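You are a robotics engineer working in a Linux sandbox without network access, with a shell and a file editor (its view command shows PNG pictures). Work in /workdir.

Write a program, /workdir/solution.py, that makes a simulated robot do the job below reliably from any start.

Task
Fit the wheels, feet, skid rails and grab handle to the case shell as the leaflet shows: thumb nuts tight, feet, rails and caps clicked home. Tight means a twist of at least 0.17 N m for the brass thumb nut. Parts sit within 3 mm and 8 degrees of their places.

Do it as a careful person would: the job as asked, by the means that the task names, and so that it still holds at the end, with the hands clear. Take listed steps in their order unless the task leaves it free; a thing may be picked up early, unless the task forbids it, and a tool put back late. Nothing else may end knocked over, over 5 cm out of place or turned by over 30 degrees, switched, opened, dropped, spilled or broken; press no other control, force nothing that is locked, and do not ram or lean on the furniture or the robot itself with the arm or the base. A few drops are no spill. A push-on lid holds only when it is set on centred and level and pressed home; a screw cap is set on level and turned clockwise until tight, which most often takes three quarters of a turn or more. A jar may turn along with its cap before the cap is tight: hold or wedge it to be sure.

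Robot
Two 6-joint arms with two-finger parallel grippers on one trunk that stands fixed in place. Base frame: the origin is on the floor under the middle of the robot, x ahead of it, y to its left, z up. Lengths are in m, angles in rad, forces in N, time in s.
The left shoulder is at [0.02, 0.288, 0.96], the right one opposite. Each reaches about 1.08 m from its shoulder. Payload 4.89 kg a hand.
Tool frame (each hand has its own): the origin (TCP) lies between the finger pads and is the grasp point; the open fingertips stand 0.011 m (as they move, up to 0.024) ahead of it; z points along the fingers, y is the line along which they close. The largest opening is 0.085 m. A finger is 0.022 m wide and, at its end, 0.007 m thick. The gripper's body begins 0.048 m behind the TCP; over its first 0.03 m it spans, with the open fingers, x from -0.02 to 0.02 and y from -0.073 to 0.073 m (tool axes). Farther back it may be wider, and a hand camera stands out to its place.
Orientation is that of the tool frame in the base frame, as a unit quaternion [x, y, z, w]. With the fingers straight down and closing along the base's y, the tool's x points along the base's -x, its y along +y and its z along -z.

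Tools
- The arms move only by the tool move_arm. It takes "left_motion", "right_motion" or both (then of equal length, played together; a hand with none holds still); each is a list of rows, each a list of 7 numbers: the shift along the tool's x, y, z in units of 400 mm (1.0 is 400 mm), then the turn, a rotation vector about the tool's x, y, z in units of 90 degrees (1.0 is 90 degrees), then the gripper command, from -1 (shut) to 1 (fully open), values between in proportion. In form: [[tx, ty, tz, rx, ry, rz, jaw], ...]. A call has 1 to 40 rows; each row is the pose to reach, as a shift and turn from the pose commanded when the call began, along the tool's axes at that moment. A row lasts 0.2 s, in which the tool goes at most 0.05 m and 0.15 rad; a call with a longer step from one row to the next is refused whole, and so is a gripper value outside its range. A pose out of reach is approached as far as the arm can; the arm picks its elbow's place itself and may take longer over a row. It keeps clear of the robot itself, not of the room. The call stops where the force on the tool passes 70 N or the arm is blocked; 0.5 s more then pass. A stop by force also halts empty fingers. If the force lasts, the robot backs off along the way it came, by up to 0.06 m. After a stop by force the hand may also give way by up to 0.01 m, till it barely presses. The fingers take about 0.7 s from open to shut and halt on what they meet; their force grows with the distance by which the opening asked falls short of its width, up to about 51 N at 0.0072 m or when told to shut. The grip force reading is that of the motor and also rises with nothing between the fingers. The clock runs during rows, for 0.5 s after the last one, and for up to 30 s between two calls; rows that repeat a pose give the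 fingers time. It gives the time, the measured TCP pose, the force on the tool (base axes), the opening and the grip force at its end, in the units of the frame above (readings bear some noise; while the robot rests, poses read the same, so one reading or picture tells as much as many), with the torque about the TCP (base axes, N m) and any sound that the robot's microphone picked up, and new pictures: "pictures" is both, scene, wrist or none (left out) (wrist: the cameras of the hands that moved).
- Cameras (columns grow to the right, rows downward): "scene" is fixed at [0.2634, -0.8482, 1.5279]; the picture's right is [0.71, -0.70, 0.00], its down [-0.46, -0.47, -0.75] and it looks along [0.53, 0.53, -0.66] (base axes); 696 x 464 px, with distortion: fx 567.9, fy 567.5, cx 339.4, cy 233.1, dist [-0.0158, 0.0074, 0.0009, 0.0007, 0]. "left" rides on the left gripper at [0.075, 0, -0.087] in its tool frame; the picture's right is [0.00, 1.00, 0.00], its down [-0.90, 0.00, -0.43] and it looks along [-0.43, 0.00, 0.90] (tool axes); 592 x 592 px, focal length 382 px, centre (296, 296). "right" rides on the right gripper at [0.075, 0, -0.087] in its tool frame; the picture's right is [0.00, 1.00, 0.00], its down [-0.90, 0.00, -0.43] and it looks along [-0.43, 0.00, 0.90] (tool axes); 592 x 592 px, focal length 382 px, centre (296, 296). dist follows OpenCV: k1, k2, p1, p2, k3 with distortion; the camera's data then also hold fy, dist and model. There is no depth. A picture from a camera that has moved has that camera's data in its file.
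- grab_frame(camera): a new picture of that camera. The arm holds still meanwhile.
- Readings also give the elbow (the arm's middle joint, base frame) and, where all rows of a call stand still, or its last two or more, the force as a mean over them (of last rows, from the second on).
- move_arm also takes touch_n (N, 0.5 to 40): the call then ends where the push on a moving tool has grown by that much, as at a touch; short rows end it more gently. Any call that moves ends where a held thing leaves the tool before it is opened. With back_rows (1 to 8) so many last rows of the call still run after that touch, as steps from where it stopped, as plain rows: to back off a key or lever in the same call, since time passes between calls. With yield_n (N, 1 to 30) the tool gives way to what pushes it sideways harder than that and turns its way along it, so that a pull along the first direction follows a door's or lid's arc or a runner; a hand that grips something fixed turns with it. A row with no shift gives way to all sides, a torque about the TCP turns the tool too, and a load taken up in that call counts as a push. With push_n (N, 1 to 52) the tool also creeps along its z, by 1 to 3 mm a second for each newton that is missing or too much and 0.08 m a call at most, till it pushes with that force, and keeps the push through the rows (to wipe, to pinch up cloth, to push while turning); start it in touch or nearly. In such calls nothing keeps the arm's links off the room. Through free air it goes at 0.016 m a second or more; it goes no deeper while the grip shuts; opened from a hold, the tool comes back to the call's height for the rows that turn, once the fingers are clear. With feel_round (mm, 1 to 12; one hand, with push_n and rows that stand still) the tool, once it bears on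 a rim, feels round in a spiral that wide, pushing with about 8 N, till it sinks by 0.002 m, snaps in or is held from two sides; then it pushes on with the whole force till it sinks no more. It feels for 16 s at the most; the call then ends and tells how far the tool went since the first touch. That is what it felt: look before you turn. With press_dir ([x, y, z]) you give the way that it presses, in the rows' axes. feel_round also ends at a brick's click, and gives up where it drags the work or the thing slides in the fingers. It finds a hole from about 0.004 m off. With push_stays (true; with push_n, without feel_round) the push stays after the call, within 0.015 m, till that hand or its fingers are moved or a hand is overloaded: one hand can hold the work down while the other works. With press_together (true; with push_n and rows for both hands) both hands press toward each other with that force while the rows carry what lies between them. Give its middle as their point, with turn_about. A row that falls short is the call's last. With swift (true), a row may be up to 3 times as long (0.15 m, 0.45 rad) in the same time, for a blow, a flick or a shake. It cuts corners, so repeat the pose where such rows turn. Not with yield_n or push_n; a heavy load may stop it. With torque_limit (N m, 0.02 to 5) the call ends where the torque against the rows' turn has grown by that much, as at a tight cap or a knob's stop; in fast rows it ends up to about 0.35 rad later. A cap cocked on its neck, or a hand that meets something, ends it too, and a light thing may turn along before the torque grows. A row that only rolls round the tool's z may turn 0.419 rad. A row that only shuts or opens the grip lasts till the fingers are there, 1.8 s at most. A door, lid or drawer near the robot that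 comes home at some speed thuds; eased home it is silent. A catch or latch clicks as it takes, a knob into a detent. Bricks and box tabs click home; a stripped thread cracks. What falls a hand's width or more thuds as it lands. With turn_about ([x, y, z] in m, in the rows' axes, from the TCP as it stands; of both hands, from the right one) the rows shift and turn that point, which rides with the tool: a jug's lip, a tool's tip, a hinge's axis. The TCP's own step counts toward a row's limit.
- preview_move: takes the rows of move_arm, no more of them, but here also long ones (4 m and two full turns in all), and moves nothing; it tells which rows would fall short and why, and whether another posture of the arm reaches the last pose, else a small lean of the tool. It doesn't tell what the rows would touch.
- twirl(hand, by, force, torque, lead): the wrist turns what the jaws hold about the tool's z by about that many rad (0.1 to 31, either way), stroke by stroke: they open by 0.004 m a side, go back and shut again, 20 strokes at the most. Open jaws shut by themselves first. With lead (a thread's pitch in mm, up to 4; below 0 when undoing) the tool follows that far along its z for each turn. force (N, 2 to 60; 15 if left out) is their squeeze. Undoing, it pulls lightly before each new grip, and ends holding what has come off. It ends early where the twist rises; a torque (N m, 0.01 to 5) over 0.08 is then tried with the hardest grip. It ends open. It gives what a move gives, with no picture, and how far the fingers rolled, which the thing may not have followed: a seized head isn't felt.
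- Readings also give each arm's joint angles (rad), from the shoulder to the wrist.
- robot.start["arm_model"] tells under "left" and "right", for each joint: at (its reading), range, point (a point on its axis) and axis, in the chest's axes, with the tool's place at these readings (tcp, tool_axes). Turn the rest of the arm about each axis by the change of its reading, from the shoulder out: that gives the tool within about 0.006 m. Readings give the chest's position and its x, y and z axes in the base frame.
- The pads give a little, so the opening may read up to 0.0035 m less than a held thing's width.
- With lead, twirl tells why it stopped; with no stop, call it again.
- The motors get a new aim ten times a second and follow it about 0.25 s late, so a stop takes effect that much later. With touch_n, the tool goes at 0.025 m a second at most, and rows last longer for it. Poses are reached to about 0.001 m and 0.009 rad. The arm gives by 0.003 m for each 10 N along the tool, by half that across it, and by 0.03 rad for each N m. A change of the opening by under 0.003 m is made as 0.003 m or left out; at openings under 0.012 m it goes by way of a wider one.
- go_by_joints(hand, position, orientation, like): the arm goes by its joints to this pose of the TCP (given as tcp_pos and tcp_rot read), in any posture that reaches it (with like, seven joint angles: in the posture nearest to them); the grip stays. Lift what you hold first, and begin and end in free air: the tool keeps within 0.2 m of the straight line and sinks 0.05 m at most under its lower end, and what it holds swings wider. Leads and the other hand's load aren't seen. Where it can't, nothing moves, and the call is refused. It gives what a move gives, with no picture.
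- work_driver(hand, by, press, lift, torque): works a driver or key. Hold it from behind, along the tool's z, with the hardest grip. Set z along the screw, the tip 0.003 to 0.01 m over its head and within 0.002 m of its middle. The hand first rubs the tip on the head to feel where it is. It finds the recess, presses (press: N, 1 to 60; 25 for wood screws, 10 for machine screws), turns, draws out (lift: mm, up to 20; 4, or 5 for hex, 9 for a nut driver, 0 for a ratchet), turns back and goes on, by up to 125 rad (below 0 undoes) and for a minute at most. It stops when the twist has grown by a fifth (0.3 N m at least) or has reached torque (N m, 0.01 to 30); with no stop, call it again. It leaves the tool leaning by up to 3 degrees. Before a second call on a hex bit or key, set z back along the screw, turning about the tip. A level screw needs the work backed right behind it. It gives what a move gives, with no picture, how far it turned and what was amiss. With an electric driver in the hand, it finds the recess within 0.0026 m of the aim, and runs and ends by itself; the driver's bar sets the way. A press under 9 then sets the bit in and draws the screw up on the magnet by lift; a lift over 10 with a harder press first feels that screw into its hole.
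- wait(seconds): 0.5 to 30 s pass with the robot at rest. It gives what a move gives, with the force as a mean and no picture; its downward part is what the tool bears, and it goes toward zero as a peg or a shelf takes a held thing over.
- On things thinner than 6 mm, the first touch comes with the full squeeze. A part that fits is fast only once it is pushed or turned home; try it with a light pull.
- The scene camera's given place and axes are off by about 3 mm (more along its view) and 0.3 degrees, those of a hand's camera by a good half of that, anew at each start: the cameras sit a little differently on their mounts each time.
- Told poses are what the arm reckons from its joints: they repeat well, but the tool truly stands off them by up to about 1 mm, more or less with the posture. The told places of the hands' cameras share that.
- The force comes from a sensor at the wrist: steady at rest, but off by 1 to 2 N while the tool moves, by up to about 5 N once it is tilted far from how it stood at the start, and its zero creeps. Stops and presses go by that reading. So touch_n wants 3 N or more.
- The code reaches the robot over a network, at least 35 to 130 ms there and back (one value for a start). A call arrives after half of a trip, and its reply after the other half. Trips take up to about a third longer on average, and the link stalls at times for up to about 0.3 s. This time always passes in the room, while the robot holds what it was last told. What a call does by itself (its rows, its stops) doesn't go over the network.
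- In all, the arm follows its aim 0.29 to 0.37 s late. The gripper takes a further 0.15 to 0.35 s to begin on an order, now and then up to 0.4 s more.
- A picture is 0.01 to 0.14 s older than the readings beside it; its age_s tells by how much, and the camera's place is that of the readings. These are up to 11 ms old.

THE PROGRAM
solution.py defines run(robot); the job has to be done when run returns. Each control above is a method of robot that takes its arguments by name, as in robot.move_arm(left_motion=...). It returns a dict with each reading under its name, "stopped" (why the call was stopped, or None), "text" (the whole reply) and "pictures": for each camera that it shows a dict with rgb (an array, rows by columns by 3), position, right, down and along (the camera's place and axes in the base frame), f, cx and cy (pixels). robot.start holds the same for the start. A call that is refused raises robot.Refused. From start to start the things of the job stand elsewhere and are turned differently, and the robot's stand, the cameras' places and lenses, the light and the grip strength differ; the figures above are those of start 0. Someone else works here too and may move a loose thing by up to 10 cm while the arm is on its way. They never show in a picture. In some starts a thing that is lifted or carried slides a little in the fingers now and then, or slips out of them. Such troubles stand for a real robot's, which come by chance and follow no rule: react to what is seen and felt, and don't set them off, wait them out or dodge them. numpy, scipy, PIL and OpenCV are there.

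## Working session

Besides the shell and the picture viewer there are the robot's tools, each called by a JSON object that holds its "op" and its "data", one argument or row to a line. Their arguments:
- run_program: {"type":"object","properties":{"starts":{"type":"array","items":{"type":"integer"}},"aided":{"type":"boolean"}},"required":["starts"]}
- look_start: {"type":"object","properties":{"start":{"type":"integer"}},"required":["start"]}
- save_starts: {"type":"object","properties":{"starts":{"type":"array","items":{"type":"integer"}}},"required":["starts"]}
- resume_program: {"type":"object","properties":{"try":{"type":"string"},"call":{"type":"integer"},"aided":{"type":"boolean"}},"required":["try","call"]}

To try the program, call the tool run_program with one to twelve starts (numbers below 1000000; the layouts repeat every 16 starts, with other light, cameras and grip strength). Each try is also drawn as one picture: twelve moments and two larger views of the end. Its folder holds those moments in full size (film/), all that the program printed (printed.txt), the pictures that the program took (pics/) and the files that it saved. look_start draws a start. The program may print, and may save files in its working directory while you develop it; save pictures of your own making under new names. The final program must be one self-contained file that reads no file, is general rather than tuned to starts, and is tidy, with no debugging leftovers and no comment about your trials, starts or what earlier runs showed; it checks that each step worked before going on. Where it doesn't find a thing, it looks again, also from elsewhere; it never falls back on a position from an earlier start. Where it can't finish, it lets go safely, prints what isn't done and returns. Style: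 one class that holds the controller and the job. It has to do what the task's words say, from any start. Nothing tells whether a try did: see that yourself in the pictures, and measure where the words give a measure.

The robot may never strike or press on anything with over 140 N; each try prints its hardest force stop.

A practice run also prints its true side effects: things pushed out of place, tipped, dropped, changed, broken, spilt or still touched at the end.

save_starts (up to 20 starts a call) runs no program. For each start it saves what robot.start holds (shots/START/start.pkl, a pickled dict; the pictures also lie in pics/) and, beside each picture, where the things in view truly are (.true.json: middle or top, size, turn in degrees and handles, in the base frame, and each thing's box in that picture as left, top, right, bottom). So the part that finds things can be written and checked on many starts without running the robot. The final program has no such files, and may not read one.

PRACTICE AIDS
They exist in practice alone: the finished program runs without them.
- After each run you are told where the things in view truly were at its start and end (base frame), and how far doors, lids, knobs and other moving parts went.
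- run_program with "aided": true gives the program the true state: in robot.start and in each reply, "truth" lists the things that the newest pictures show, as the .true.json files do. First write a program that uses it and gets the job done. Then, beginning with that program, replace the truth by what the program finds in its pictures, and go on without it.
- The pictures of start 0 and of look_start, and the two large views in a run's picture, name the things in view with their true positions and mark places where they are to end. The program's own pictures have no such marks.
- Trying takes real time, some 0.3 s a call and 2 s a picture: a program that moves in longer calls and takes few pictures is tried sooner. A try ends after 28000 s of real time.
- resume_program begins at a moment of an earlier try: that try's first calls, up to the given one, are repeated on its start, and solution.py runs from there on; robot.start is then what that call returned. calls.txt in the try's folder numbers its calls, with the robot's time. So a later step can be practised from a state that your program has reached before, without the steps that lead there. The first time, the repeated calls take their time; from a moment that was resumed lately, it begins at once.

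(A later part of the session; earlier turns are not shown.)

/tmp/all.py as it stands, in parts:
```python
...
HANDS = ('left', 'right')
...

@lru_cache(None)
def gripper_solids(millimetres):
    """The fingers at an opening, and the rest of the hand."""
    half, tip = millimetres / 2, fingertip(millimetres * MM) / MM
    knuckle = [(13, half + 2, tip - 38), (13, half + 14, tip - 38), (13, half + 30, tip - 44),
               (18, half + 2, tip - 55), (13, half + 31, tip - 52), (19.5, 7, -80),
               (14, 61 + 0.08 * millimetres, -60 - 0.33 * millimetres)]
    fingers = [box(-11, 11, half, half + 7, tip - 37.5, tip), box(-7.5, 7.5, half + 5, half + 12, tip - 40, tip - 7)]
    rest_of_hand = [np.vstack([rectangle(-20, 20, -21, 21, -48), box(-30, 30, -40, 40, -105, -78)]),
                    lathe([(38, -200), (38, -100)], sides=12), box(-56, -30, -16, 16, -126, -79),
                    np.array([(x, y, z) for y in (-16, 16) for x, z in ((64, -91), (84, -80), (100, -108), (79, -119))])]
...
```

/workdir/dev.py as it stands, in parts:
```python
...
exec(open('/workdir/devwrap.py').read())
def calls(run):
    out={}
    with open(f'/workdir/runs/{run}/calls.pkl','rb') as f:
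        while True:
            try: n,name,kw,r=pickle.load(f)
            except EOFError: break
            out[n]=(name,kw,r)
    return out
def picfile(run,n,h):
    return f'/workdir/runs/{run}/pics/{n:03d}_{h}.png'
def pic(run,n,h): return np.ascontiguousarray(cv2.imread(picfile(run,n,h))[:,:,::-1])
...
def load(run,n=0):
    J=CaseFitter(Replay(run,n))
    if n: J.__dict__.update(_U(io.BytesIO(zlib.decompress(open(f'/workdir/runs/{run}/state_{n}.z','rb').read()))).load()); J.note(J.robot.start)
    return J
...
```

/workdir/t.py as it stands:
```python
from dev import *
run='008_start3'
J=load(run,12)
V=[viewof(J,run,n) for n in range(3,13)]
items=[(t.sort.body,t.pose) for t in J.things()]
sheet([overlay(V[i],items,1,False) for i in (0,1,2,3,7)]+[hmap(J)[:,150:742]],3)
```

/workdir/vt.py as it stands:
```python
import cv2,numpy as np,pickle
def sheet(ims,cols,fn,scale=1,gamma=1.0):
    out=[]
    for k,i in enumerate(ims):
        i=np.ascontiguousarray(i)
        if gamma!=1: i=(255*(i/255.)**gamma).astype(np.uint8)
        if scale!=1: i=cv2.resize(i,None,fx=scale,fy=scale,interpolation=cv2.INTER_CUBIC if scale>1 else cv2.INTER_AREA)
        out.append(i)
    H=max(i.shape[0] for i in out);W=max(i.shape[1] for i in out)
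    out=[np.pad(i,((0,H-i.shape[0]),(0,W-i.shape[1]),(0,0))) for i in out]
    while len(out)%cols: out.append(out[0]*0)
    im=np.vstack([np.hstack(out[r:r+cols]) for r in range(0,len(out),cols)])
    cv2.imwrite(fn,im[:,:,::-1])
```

View /workdir/v/a.png

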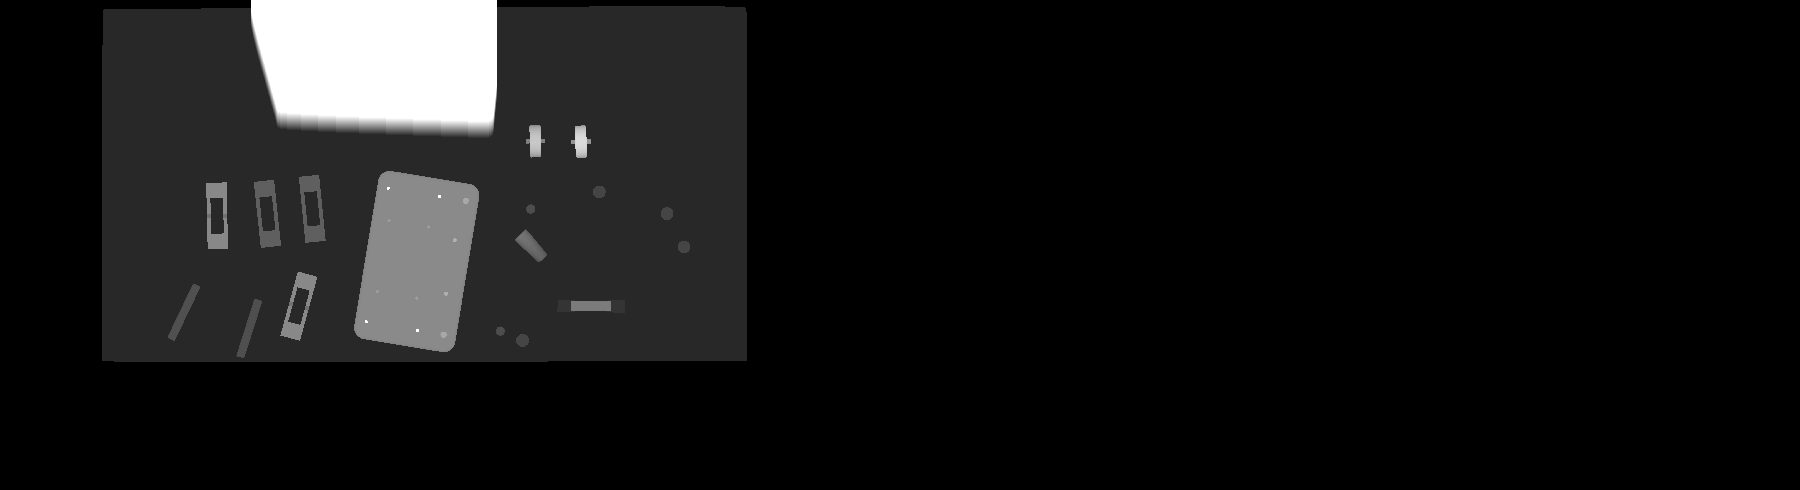

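```bash
cd /workdir && ls runs/008_start3/pics | grep png | tr '\n' ' '; sed -i "s/{n:03d}_{h}.png/{n+1:03d}_{h}.png/" dev.py; python t.py
```

```text
000_left.png 000_right.png 000_scene.png 002_right.png 004_right.png 005_right.png 007_right.png 008_right.png 010_right.png 013_left.png 014_left.png 016_left.png 017_left.png [ WARN:0@0.690] global loadsave.cpp:275 findDecoder imread_('/workdir/runs/008_start3/pics/006_right.png'): can't open/read file: check file path/integrity
Traceback (most recent call last):
  File "/workdir/t.py", line 4, in <module>
    V=[viewof(J,run,n) for n in range(3,13)]
       ~~~~~~^^^^^^^^^
  File "/workdir/dev.py", line 58, in viewof
    J.robot=Replay(run,n-1); J.move=lambda *a,**k: J.note(J.robot.move_arm()); v=J.look(h); del J.move; J.robot=keep
                                                                                 ~~~~~~^^^
  File "/tmp/all.py", line 818, in look
    self.move(hand, poses + poses[-1:] * 2, pictures='wrist')
    ~~~~~~~~~^^^^^^^^^^^^^^^^^^^^^^^^^^^^^^^^^^^^^^^^^^^^^^^^
  File "/workdir/dev.py", line 58, in <lambda>
    J.robot=Replay(run,n-1); J.move=lambda *a,**k: J.note(J.robot.move_arm()); v=J.look(h); del J.move; J.robot=keep
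                                                          ~~~~~~~~~~~~~~~~^^
  File "/workdir/dev.py", line 49, in call
    r['pictures']={h:dict(p,rgb=pic(s.run,s.n,h)) for h,p in r['pictures'].items()}
                                ~~~^^^^^^^^^^^^^
  File "/workdir/dev.py", line 38, in pic
    def pic(run,n,h): return np.ascontiguousarray(cv2.imread(picfile(run,n,h))[:,:,::-1])
                                                  ~~~~~~~~~~~~~~~~~~~~~~~~~~~~^^^^^^^^^^
TypeError: 'NoneType' object is not subscriptable
```

View /workdir/v/a.png

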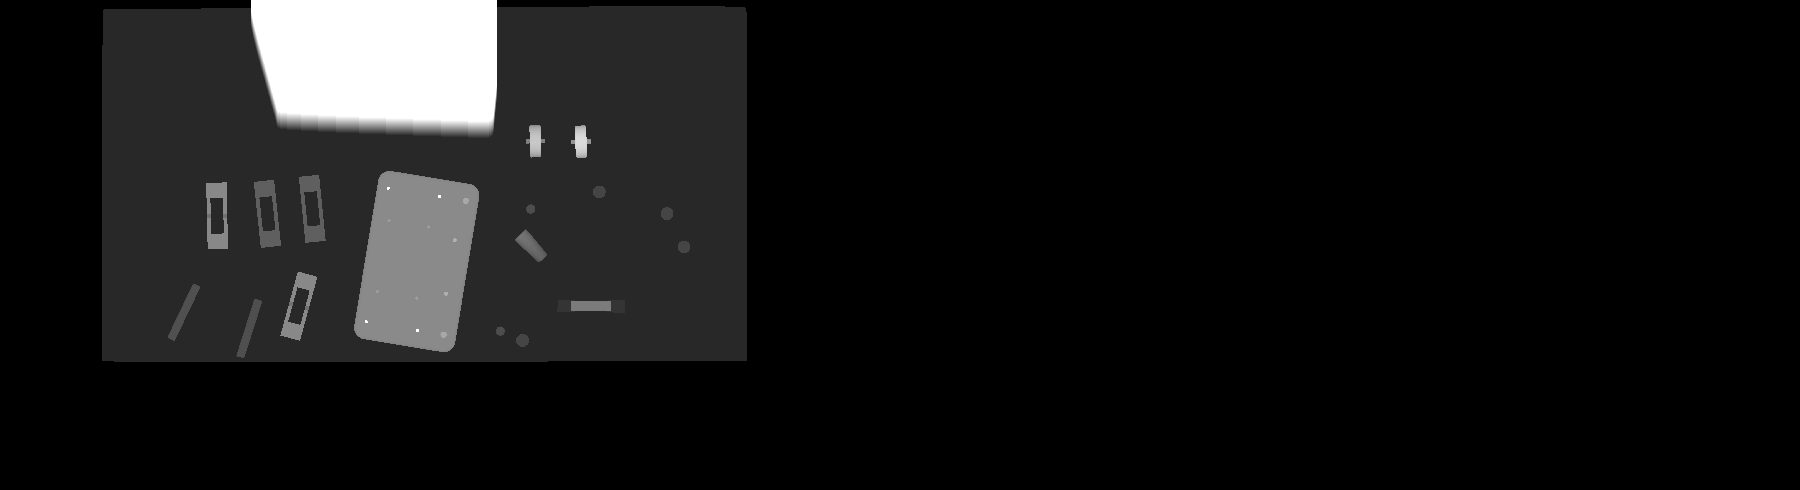

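```bash
cd /workdir && python - <<'E'
s=open('dev.py').read()
a=s.index('def picfile'); b=s.index('def pic(')
s=s[:a]+'''@lru_cache(None)
def _picmap(run):
    c=calls(run); m={}
    for h in HANDS:
        ns=[n for n in sorted(c) if c[n][0]!='start' and h in c[n][2]['pictures']]
        fs=sorted(glob.glob(f'/workdir/runs/{run}/pics/*_{h}.png'),key=lambda f:int(os.path.basename(f).split('_')[0]))
        m.update({(n,h):f for n,f in zip(ns[::-1],fs[::-1])})
    return m
def picfile(run,n,h): return _picmap(run)[n,h]
'''+s[b:]
s=s.replace("def calls(run):","@lru_cache(None)\ndef calls(run):")
open('dev.py','w').write(s)
E
rm v/a.png; python t.py
```

```text
Traceback (most recent call last):
  File "/workdir/t.py", line 4, in <module>
    V=[viewof(J,run,n) for n in range(3,13)]
       ~~~~~~^^^^^^^^^
  File "/workdir/dev.py", line 65, in viewof
    r=calls(run)[n][2]; h=list(r['pictures'])[0]; keep=J.robot
                          ~~~~~~~~~~~~~~~~~~~^^^
IndexError: list index out of range
```

View /workdir/v/a.png

```text
The path /workdir/v/a.png does not exist. Please provide a valid path.
```

```bash
cd /workdir && sed -i 's/for n in range(3,13)/for n in calls(run) if n and calls(run)[n][2]["pictures"]/' t.py && python t.py
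```

```text
(no output)
```

View /workdir/v/a.png

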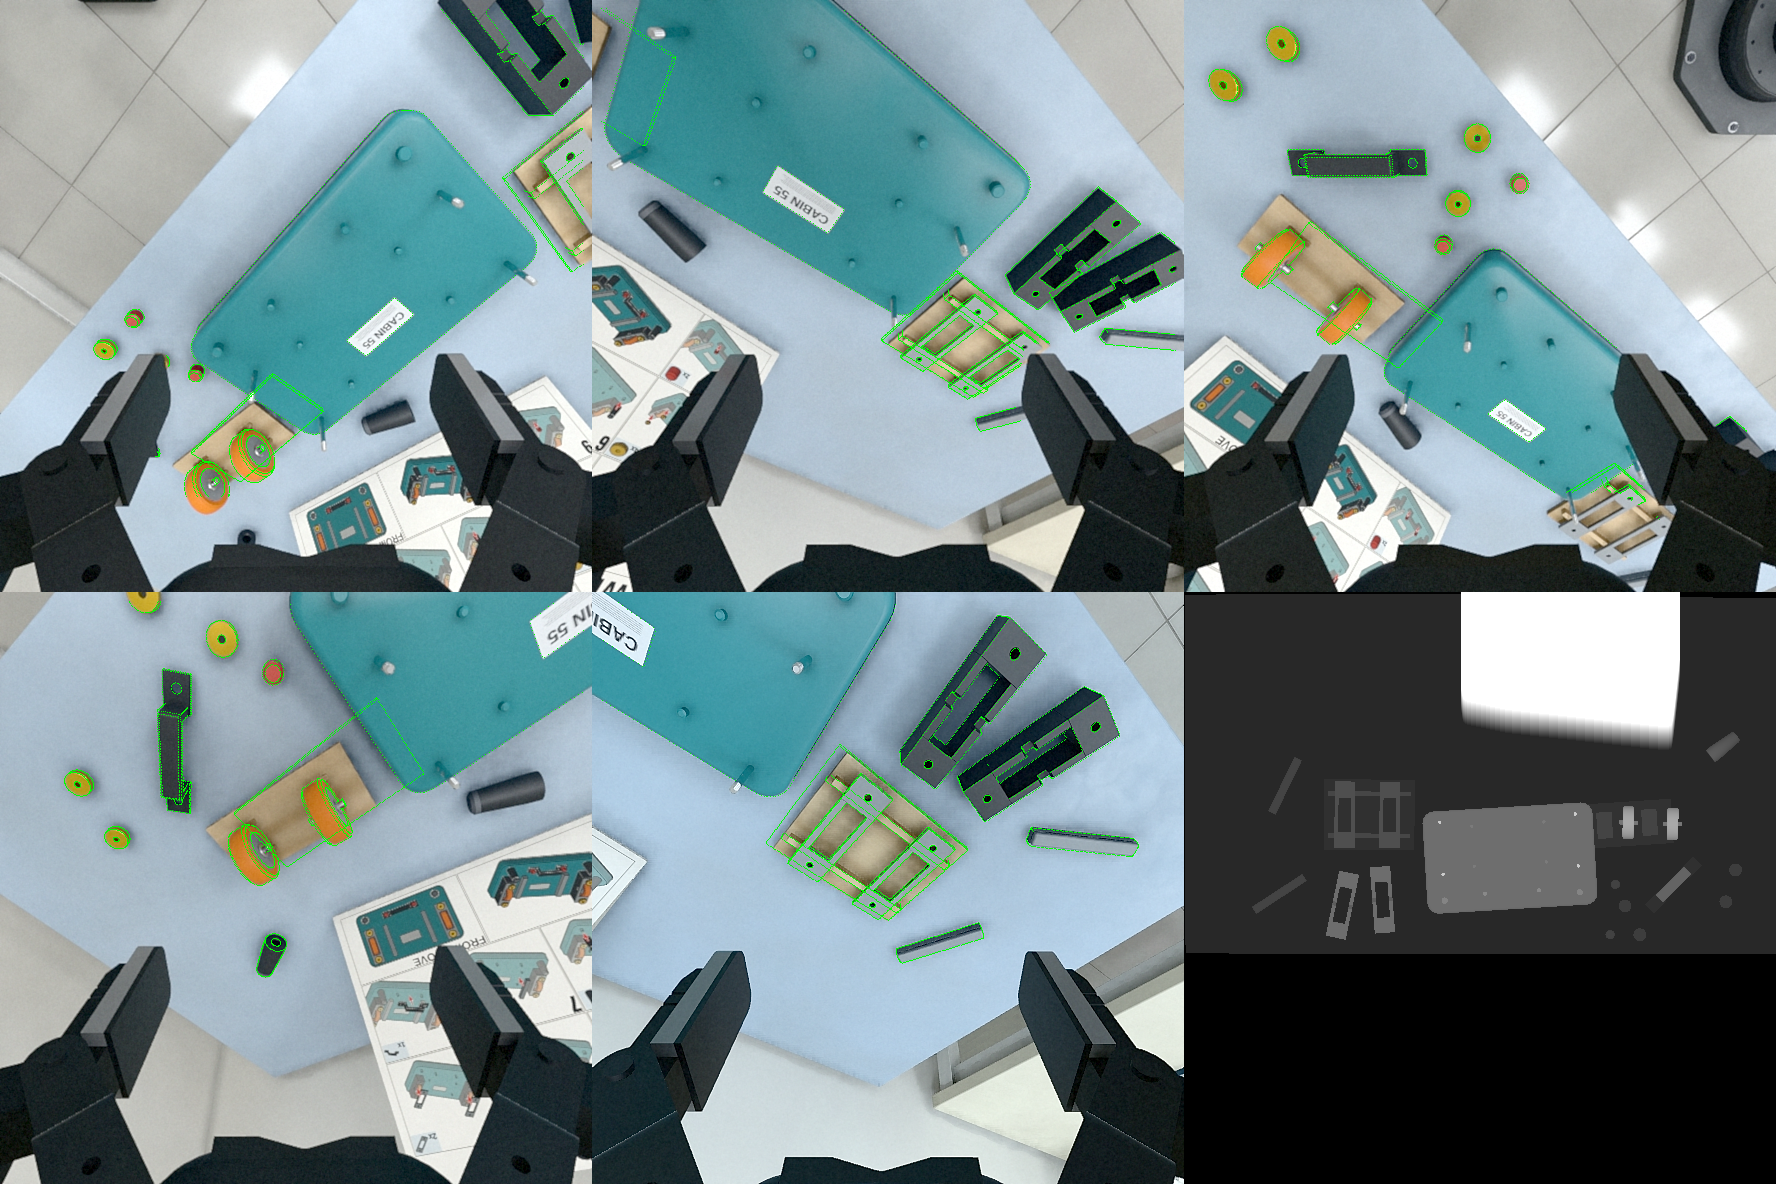

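```bash
cd /workdir && cat > t.py <<'E'
from dev import *
seen={}
for f in glob.glob('/workdir/shots/*/pics/*.true.json')+glob.glob('/workdir/runs/00[3-8]*/pics/*.true.json'):
    d=json.load(open(f)); d=d if isinstance(d,list) else d.get('things',d)
    for t in d: seen.setdefault(t['name'],t)
for n,(a,b,r) in calls('008_start3').items():
    for t in r.get('truth') or []: seen.setdefault(t['name'],t)
for s in (16,17,18,19):
    for e in pickle.load(open(f'/workdir/runs/006_start{s}/log.pkl','rb')):
        for t in e[4]: seen.setdefault(t['name'],t)
for t in seen.values(): print(t['name'],t.get('size'),t.get('centre'),t.get('yaw'))
E
python t.py
```

```text
teal case shell [0.34, 0.204, 0.091] [0.807, -0.113, 0.785] -87.0
black wheel housing [0.04, 0.132, 0.039] [0.723, 0.142, 0.759] -86.0
orange case wheel [0.064, 0.064, 0.038] [0.878, -0.349, 0.78] 178.0
grey axle keeper [0.04, 0.132, 0.005] [0.894, 0.218, 0.759] -90.0
black grab handle [0.134, 0.024, 0.034] [0.753, -0.44, 0.757] 135.0
black case foot [0.03, 0.03, 0.066] [0.976, -0.199, 0.754] -106.0
grey skid rail [0.016, 0.12, 0.016] [0.95, 0.337, 0.748] -116.0
red handle cap [0.018, 0.018, 0.015] [0.654, -0.314, 0.747] 74.0
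brass thumb nut [0.025, 0.024, 0.012] [0.783, -0.565, 0.746] -18.0
```

```bash
cd /workdir && ls && wc -l src/*.py *.py && cat src/a_geo.py src/b_arm.py
```

```text
base.py
build.py
dev.py
devwrap.py
kin_test.py
meas.py
o0.txt
pics
runs
shots
solution.py
src
start0
t.py
t2.py
v
vt.py
x1.py
   209 src/a_geo.py
    90 src/b_arm.py
   117 src/c_kit.py
   226 src/d_see.py
    79 src/e_plan.py
   261 src/f_job.py
    88 src/g_job.py
    48 base.py
    12 build.py
    78 dev.py
    49 devwrap.py
    18 kin_test.py
    75 meas.py
  1124 solution.py
    11 t.py
    20 t2.py
    13 vt.py
     3 x1.py
  2521 total
"""Fits wheels, feet, skid rails and grab handle to a case shell, in the leaflet's order.

The hand cameras find every part by its colour and measure it by fitting the edges of its shape. The shell is slid
to where the arms reach all its studs. Each part is then picked up, measured in the fingers, lined up with its seat,
let down by touch, pressed or screwed home, and checked in a picture.
"""
import math
from functools import lru_cache
from types import SimpleNamespace as Record

import cv2
import numpy as np
from scipy.spatial import ConvexHull
from scipy.spatial.transform import Rotation

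MM = 0.001
DEGREE = math.pi / 180
EX, EY, EZ = np.eye(3)
HANDS = ('left', 'right')


# ---------------------------------------------------------------- poses

def frame(position=(0, 0, 0), axes=None):
    pose = np.eye(4)
    pose[:3, 3] = position
    if axes is not None:
        pose[:3, :3] = axes
    return pose


def turn(vector):
    return cv2.Rodrigues(np.asarray(vector, float))[0]


def turn_vector(axes):
    return Rotation.from_matrix(axes).as_rotvec()


def spin(angle, axis=EZ):
    return frame(axes=turn(axis * angle))


def inverse(pose):
    return frame(-pose[:3, :3].T @ pose[:3, 3], pose[:3, :3].T)


def apply(pose, points):
    return np.asarray(points) @ pose[:3, :3].T + pose[:3, 3]


def shifted(pose, shift):
    moved = np.array(pose)
    moved[..., :3, 3] += shift
    return moved


def turned(pose, vector, centre):
    """The pose turned about a point."""
    axes = turn(vector)
    return frame(centre + axes @ (pose[:3, 3] - centre), axes @ pose[:3, :3])


def unit(vector):
    return vector / np.linalg.norm(vector, axis=-1, keepdims=True)


def swing(start, end):
    """The shortest turn that brings one direction to another."""
    axis = np.cross(start, end)
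    sine = np.linalg.norm(axis)
    return (axis / sine if sine > 1e-9 else EY) * math.atan2(sine, start @ end)


def line(start, end, step=45 * MM, angle=0.13):
    """Poses on the straight way from one pose to another, the first left out."""
    shift, vector = end[:3, 3] - start[:3, 3], turn_vector(end[:3, :3] @ start[:3, :3].T)
    count = math.ceil(max(np.linalg.norm(shift) / step, np.linalg.norm(vector) / angle, 0.5))
    return [frame(start[:3, 3] + shift * k / count, turn(vector * k / count) @ start[:3, :3])
            for k in range(1, count + 1)]


# ---------------------------------------------------------------- shapes (given in mm)

def box(x0, x1, y0, y1, z0, z1):
    return np.array([(x, y, z) for x in (x0, x1) for y in (y0, y1) for z in (z0, z1)], float)


def ring(radius, z, x=0, y=0, sides=40):
    angle = np.arange(sides) * 2 * np.pi / sides
    return np.c_[x + radius * np.cos(angle), y + radius * np.sin(angle), np.full(sides, z)]


def lathe(profile, x=0, y=0, sides=40):
    return np.vstack([ring(radius, z, x, y, sides) for radius, z in profile])


def rectangle(x0, x1, y0, y1, z):
    return np.array([(x0, y0, z), (x1, y0, z), (x1, y1, z), (x0, y1, z)], float)


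def rounded(half_x, half_y, corner, z0, z1, fillet):
    """A block with round corners and a round top edge."""
    levels = [(corner, z0)] + [(corner - fillet * (1 - math.cos(a)) + 0.01, z1 - fillet * (1 - math.sin(a)))
                               for a in np.linspace(0, np.pi / 2, 6)]
    return np.vstack([lathe(levels, sx * (half_x - corner), sy * (half_y - corner), 28)
                      for sx in (-1, 1) for sy in (-1, 1)])


def mirrored(solids, axis):
    """The solids and their mirror images across one axis."""
    return list(solids) + [solid * (1 - 2 * axis) for solid in solids]


def depth_in(planes, points):
    """How far points lie outside a convex solid; below zero inside."""
    return (points @ planes[:, :3].T + planes[:, 3]).max(-1)


def outside(body, points):
    return np.min([depth_in(planes, points) for planes in body.planes], axis=0)


def lattice(low, high, step):
    """Evenly spread points that fill a box."""
    axes = [np.linspace(a, b, math.ceil((b - a) / step) + 1) for a, b in zip(low, high)]
    return np.stack(np.meshgrid(*axes, indexing='ij'), -1).reshape(-1, len(axes))


def solid_body(solids):
    """A body of convex solids."""
    hulls = [ConvexHull(points * MM) for points in solids]
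    corners = [hull.points[hull.vertices] for hull in hulls]
    middles = [(c.min(0) + c.max(0)) / 2 for c in corners]
    vertices = np.vstack(corners)
    middle = (vertices.min(0) + vertices.max(0)) / 2
    return Record(hulls=hulls, planes=[np.unique(hull.equations.round(7), axis=0) for hull in hulls],
                  corners=corners, middles=middles, vertices=vertices, middle=middle,
                  radii=[np.linalg.norm(c - m, axis=1).max() for c, m in zip(corners, middles)],
                  radius=np.linalg.norm(vertices - middle, axis=1).max())


def edged_body(solids, marks=(), faint=(), step=1.5):
    """A body with sample points on its edges and on the marks on its faces. Faint solids show no usable edges."""
    body = solid_body(list(solids) + list(faint))
    samples = []

    def sample(a, b, face_a, face_b, sharp):
        count = max(1, round(np.linalg.norm(b - a) / (step * MM)))
        along = (np.arange(count)[:, None] + 0.5) / count
        weight = np.linalg.norm(b - a) / count / (step * MM)
        return np.c_[a + along * (b - a), np.tile(np.r_[unit(b - a), face_a, face_b, sharp, weight], (count, 1))]

    for index, hull in enumerate(body.hulls[:len(solids)]):
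        own = []
        for face, (corners, neighbours) in enumerate(zip(hull.simplices, hull.neighbors)):
            for k, other in enumerate(neighbours):
                bend = hull.equations[face, :3] @ hull.equations[other, :3]
                if other > face and bend < 0.99999:
                    a, b = hull.points[np.delete(corners, k)]
                    own.append(sample(a, b, hull.equations[face, :3], hull.equations[other, :3], bend < 0.85))
        own = np.vstack(own)
        for other, planes in enumerate(body.planes):
            if other != index:
                own = own[depth_in(planes, own[:, :3]) > 0.05 * MM]
        samples.append(own)
    for outline, normal in marks:
        samples += [sample(a * MM, b * MM, normal, normal, True) for a, b in zip(outline, np.roll(outline, 1, 0))]
    samples = np.vstack(samples)
    body.points, body.tangents, body.face_a, body.face_b = np.split(samples[:, :12], 4, axis=1)
    body.sharp, body.weights = samples[:, 12] > 0, samples[:, 13]
    return body


def skin(solids, step):
    """Points spread over the faces of convex solids."""
    points = []
    for hull in solid_body(solids).hulls:
        for a, b, c in hull.points[hull.simplices]:
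            count = math.ceil(max(np.linalg.norm(side) for side in (b - a, c - a, c - b)) / (step * MM))
            points += [a + (i * (b - a) + j * (c - a)) / count for i in range(count + 1) for j in range(count + 1 - i)]
    points = np.array(points)
    return points[np.unique(np.round(points / (0.7 * step * MM)), axis=0, return_index=True)[1]]


def hidden(points, eye, body, pose, margin=-0.15 * MM):
    """Which points the body, grown by the margin, hides from the eye."""
    back = inverse(pose)
    points, eye = apply(back, points), apply(back, eye)
    rays = points - eye
    squares = (rays ** 2).sum(1)

    def passing(middle, radius):
        closest = np.clip(rays @ (middle - eye) / squares, 0, 1)
        return ((eye + closest[:, None] * rays - middle) ** 2).sum(1) < (radius + 2 * abs(margin)) ** 2

    result = np.zeros(len(points), bool)
    if not passing(body.middle, body.radius).any():
        return result
    for planes, middle, radius in zip(body.planes, body.middles, body.radii):
        near = np.flatnonzero(passing(middle, radius) & ~result)
        if len(near):
            start = planes[:, :3] @ eye + planes[:, 3] - margin
            slope = rays[near] @ planes[:, :3].T
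            crossing = -start / np.where(np.abs(slope) < 1e-12, 1e-12, slope)
            enter = np.where(slope < 0, crossing, 0).max(1)
            leave = np.where(slope >= 0, crossing, 1).min(1)
            result[near] = enter < np.minimum(leave, 1)
    return result


# ---------------------------------------------------------------- the arms

ARM_BASE = np.array([0.06, -0.42, 0.96])
UPPER_ARM, FOREARM, SIDE_STEP, WRIST, HAND = 0.425, 0.392, 0.134, 0.1, 0.242
JOINT_LOW = np.array([-2.8, -1.5, 0.25, -1.0, 0.4, -2.9])
JOINT_HIGH = np.array([2.8, 1.85, 2.7, 3.0, 2.75, 2.9])
MIRROR = {'left': np.array([1.0, -1, 1]), 'right': np.ones(3)}
FULL_OPENING = 85 * MM
CAMERA = np.array([75, 0, -87]) * MM
DOWN = turn(EY * math.pi)


def arm_posture(hand, poses):
    """For tool poses, the joint angles (NaN out of reach) and the places of the wrist's three housings."""
    mirror = MIRROR[hand]
    axes = poses[..., :3, :3] * np.outer(mirror, mirror)
    ahead = axes[..., 2]
    outer = poses[..., :3, 3] * mirror - ARM_BASE - HAND * ahead
    with np.errstate(invalid='ignore'):
        pan = np.arctan2(outer[..., 1], outer[..., 0]) - np.arcsin(SIDE_STEP / np.hypot(outer[..., 0], outer[..., 1]))
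        out = np.stack([np.cos(pan), np.sin(pan), 0 * pan], -1)
        side = np.cross(EZ, out)
        link = unit(np.cross(ahead, side))
        inner = outer - WRIST * link
        far, high = (inner * out).sum(-1), inner[..., 2]
        elbow = np.arccos((far ** 2 + high ** 2 - UPPER_ARM ** 2 - FOREARM ** 2) / (2 * UPPER_ARM * FOREARM))
        lift = np.arctan2(far, high) - np.arctan2(FOREARM * np.sin(elbow), UPPER_ARM + FOREARM * np.cos(elbow))
        joints = np.stack([pan, lift, elbow, lift + elbow - np.arctan2(-link[..., 2], (link * out).sum(-1)),
                           np.arccos((ahead * side).sum(-1)),
                           np.arctan2((link * axes[..., 1]).sum(-1), -(link * axes[..., 0]).sum(-1))], -1)
    return joints, (np.stack([outer, inner, inner - SIDE_STEP * side], -2) + ARM_BASE) * mirror


def tool_pose(hand, joints):
    pan, lift, elbow, tilt, bend, roll = joints
    out, side = np.array([math.cos(pan), math.sin(pan), 0]), np.array([-math.sin(pan), math.cos(pan), 0])
    link = math.cos(lift + elbow - tilt) * out - math.sin(lift + elbow - tilt) * EZ
    ahead = math.cos(bend) * side + math.sin(bend) * np.cross(side, link)
    across = -math.cos(roll) * link - math.sin(roll) * np.cross(ahead, link)
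    position = ARM_BASE + SIDE_STEP * side + WRIST * link + HAND * ahead
    for length, angle in ((UPPER_ARM, lift), (FOREARM, lift + elbow)):
        position = position + length * (math.sin(angle) * out + math.cos(angle) * EZ)
    mirror = MIRROR[hand]
    return frame(position * mirror, np.c_[across, np.cross(ahead, across), ahead] * np.outer(mirror, mirror))


def reachable(hand, poses):
    joints = arm_posture(hand, poses)[0]
    return ((joints > JOINT_LOW) & (joints < JOINT_HIGH)).all(-1)


def within_reach(hand, pose):
    """The pose, drawn level toward the arm's base until the arm spans the distance."""
    inward = unit((ARM_BASE * MIRROR[hand] - pose[:3, 3]) * (1, 1, 0))
    options = shifted(np.tile(pose, (200, 1, 1)), np.arange(200)[:, None] * 2 * MM * inward)
    return options[np.argmax(arm_posture(hand, options)[0][:, 2] > JOINT_LOW[2] - 0.05)]


def fingertip(opening):
    """How far the fingertips stand ahead of the tool's origin."""
    return math.sqrt((57.1 * MM) ** 2 - (opening / 2 - 4.9 * MM) ** 2) - 32.9 * MM


@lru_cache(None)
def gripper_solids(millimetres):
    """The fingers at an opening, and the rest of the hand."""
    half, tip = millimetres / 2, fingertip(millimetres * MM) / MM
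    knuckle = [(13, half + 2, tip - 38), (13, half + 14, tip - 38), (13, half + 30, tip - 44),
               (18, half + 2, tip - 55), (13, half + 31, tip - 52), (19.5, 7, -80),
               (14, 61 + 0.08 * millimetres, -60 - 0.33 * millimetres)]
    fingers = [box(-11, 11, half, half + 7, tip - 37.5, tip), box(-7.5, 7.5, half + 5, half + 12, tip - 40, tip - 7)]
    rest_of_hand = [np.vstack([rectangle(-20, 20, -21, 21, -48), box(-30, 30, -40, 40, -105, -78)]),
                    lathe([(38, -200), (38, -100)], sides=12), box(-56, -30, -16, 16, -126, -79),
                    np.array([(x, y, z) for y in (-16, 16) for x, z in ((64, -91), (84, -80), (100, -108), (79, -119))])]
    return mirrored(fingers, EY), mirrored([np.vstack(mirrored([np.array(knuckle)], EX))], EY) + rest_of_hand


@lru_cache(None)
def gripper_body(millimetres):
    """What of the hand can stand in its camera's picture."""
    fingers, others = gripper_solids(millimetres)
    return solid_body(fingers + others[:3])


@lru_cache(None)
def gripper_points(millimetres):
    fingers, others = gripper_solids(millimetres)
    return skin(fingers, 5), skin(others, 10)
```

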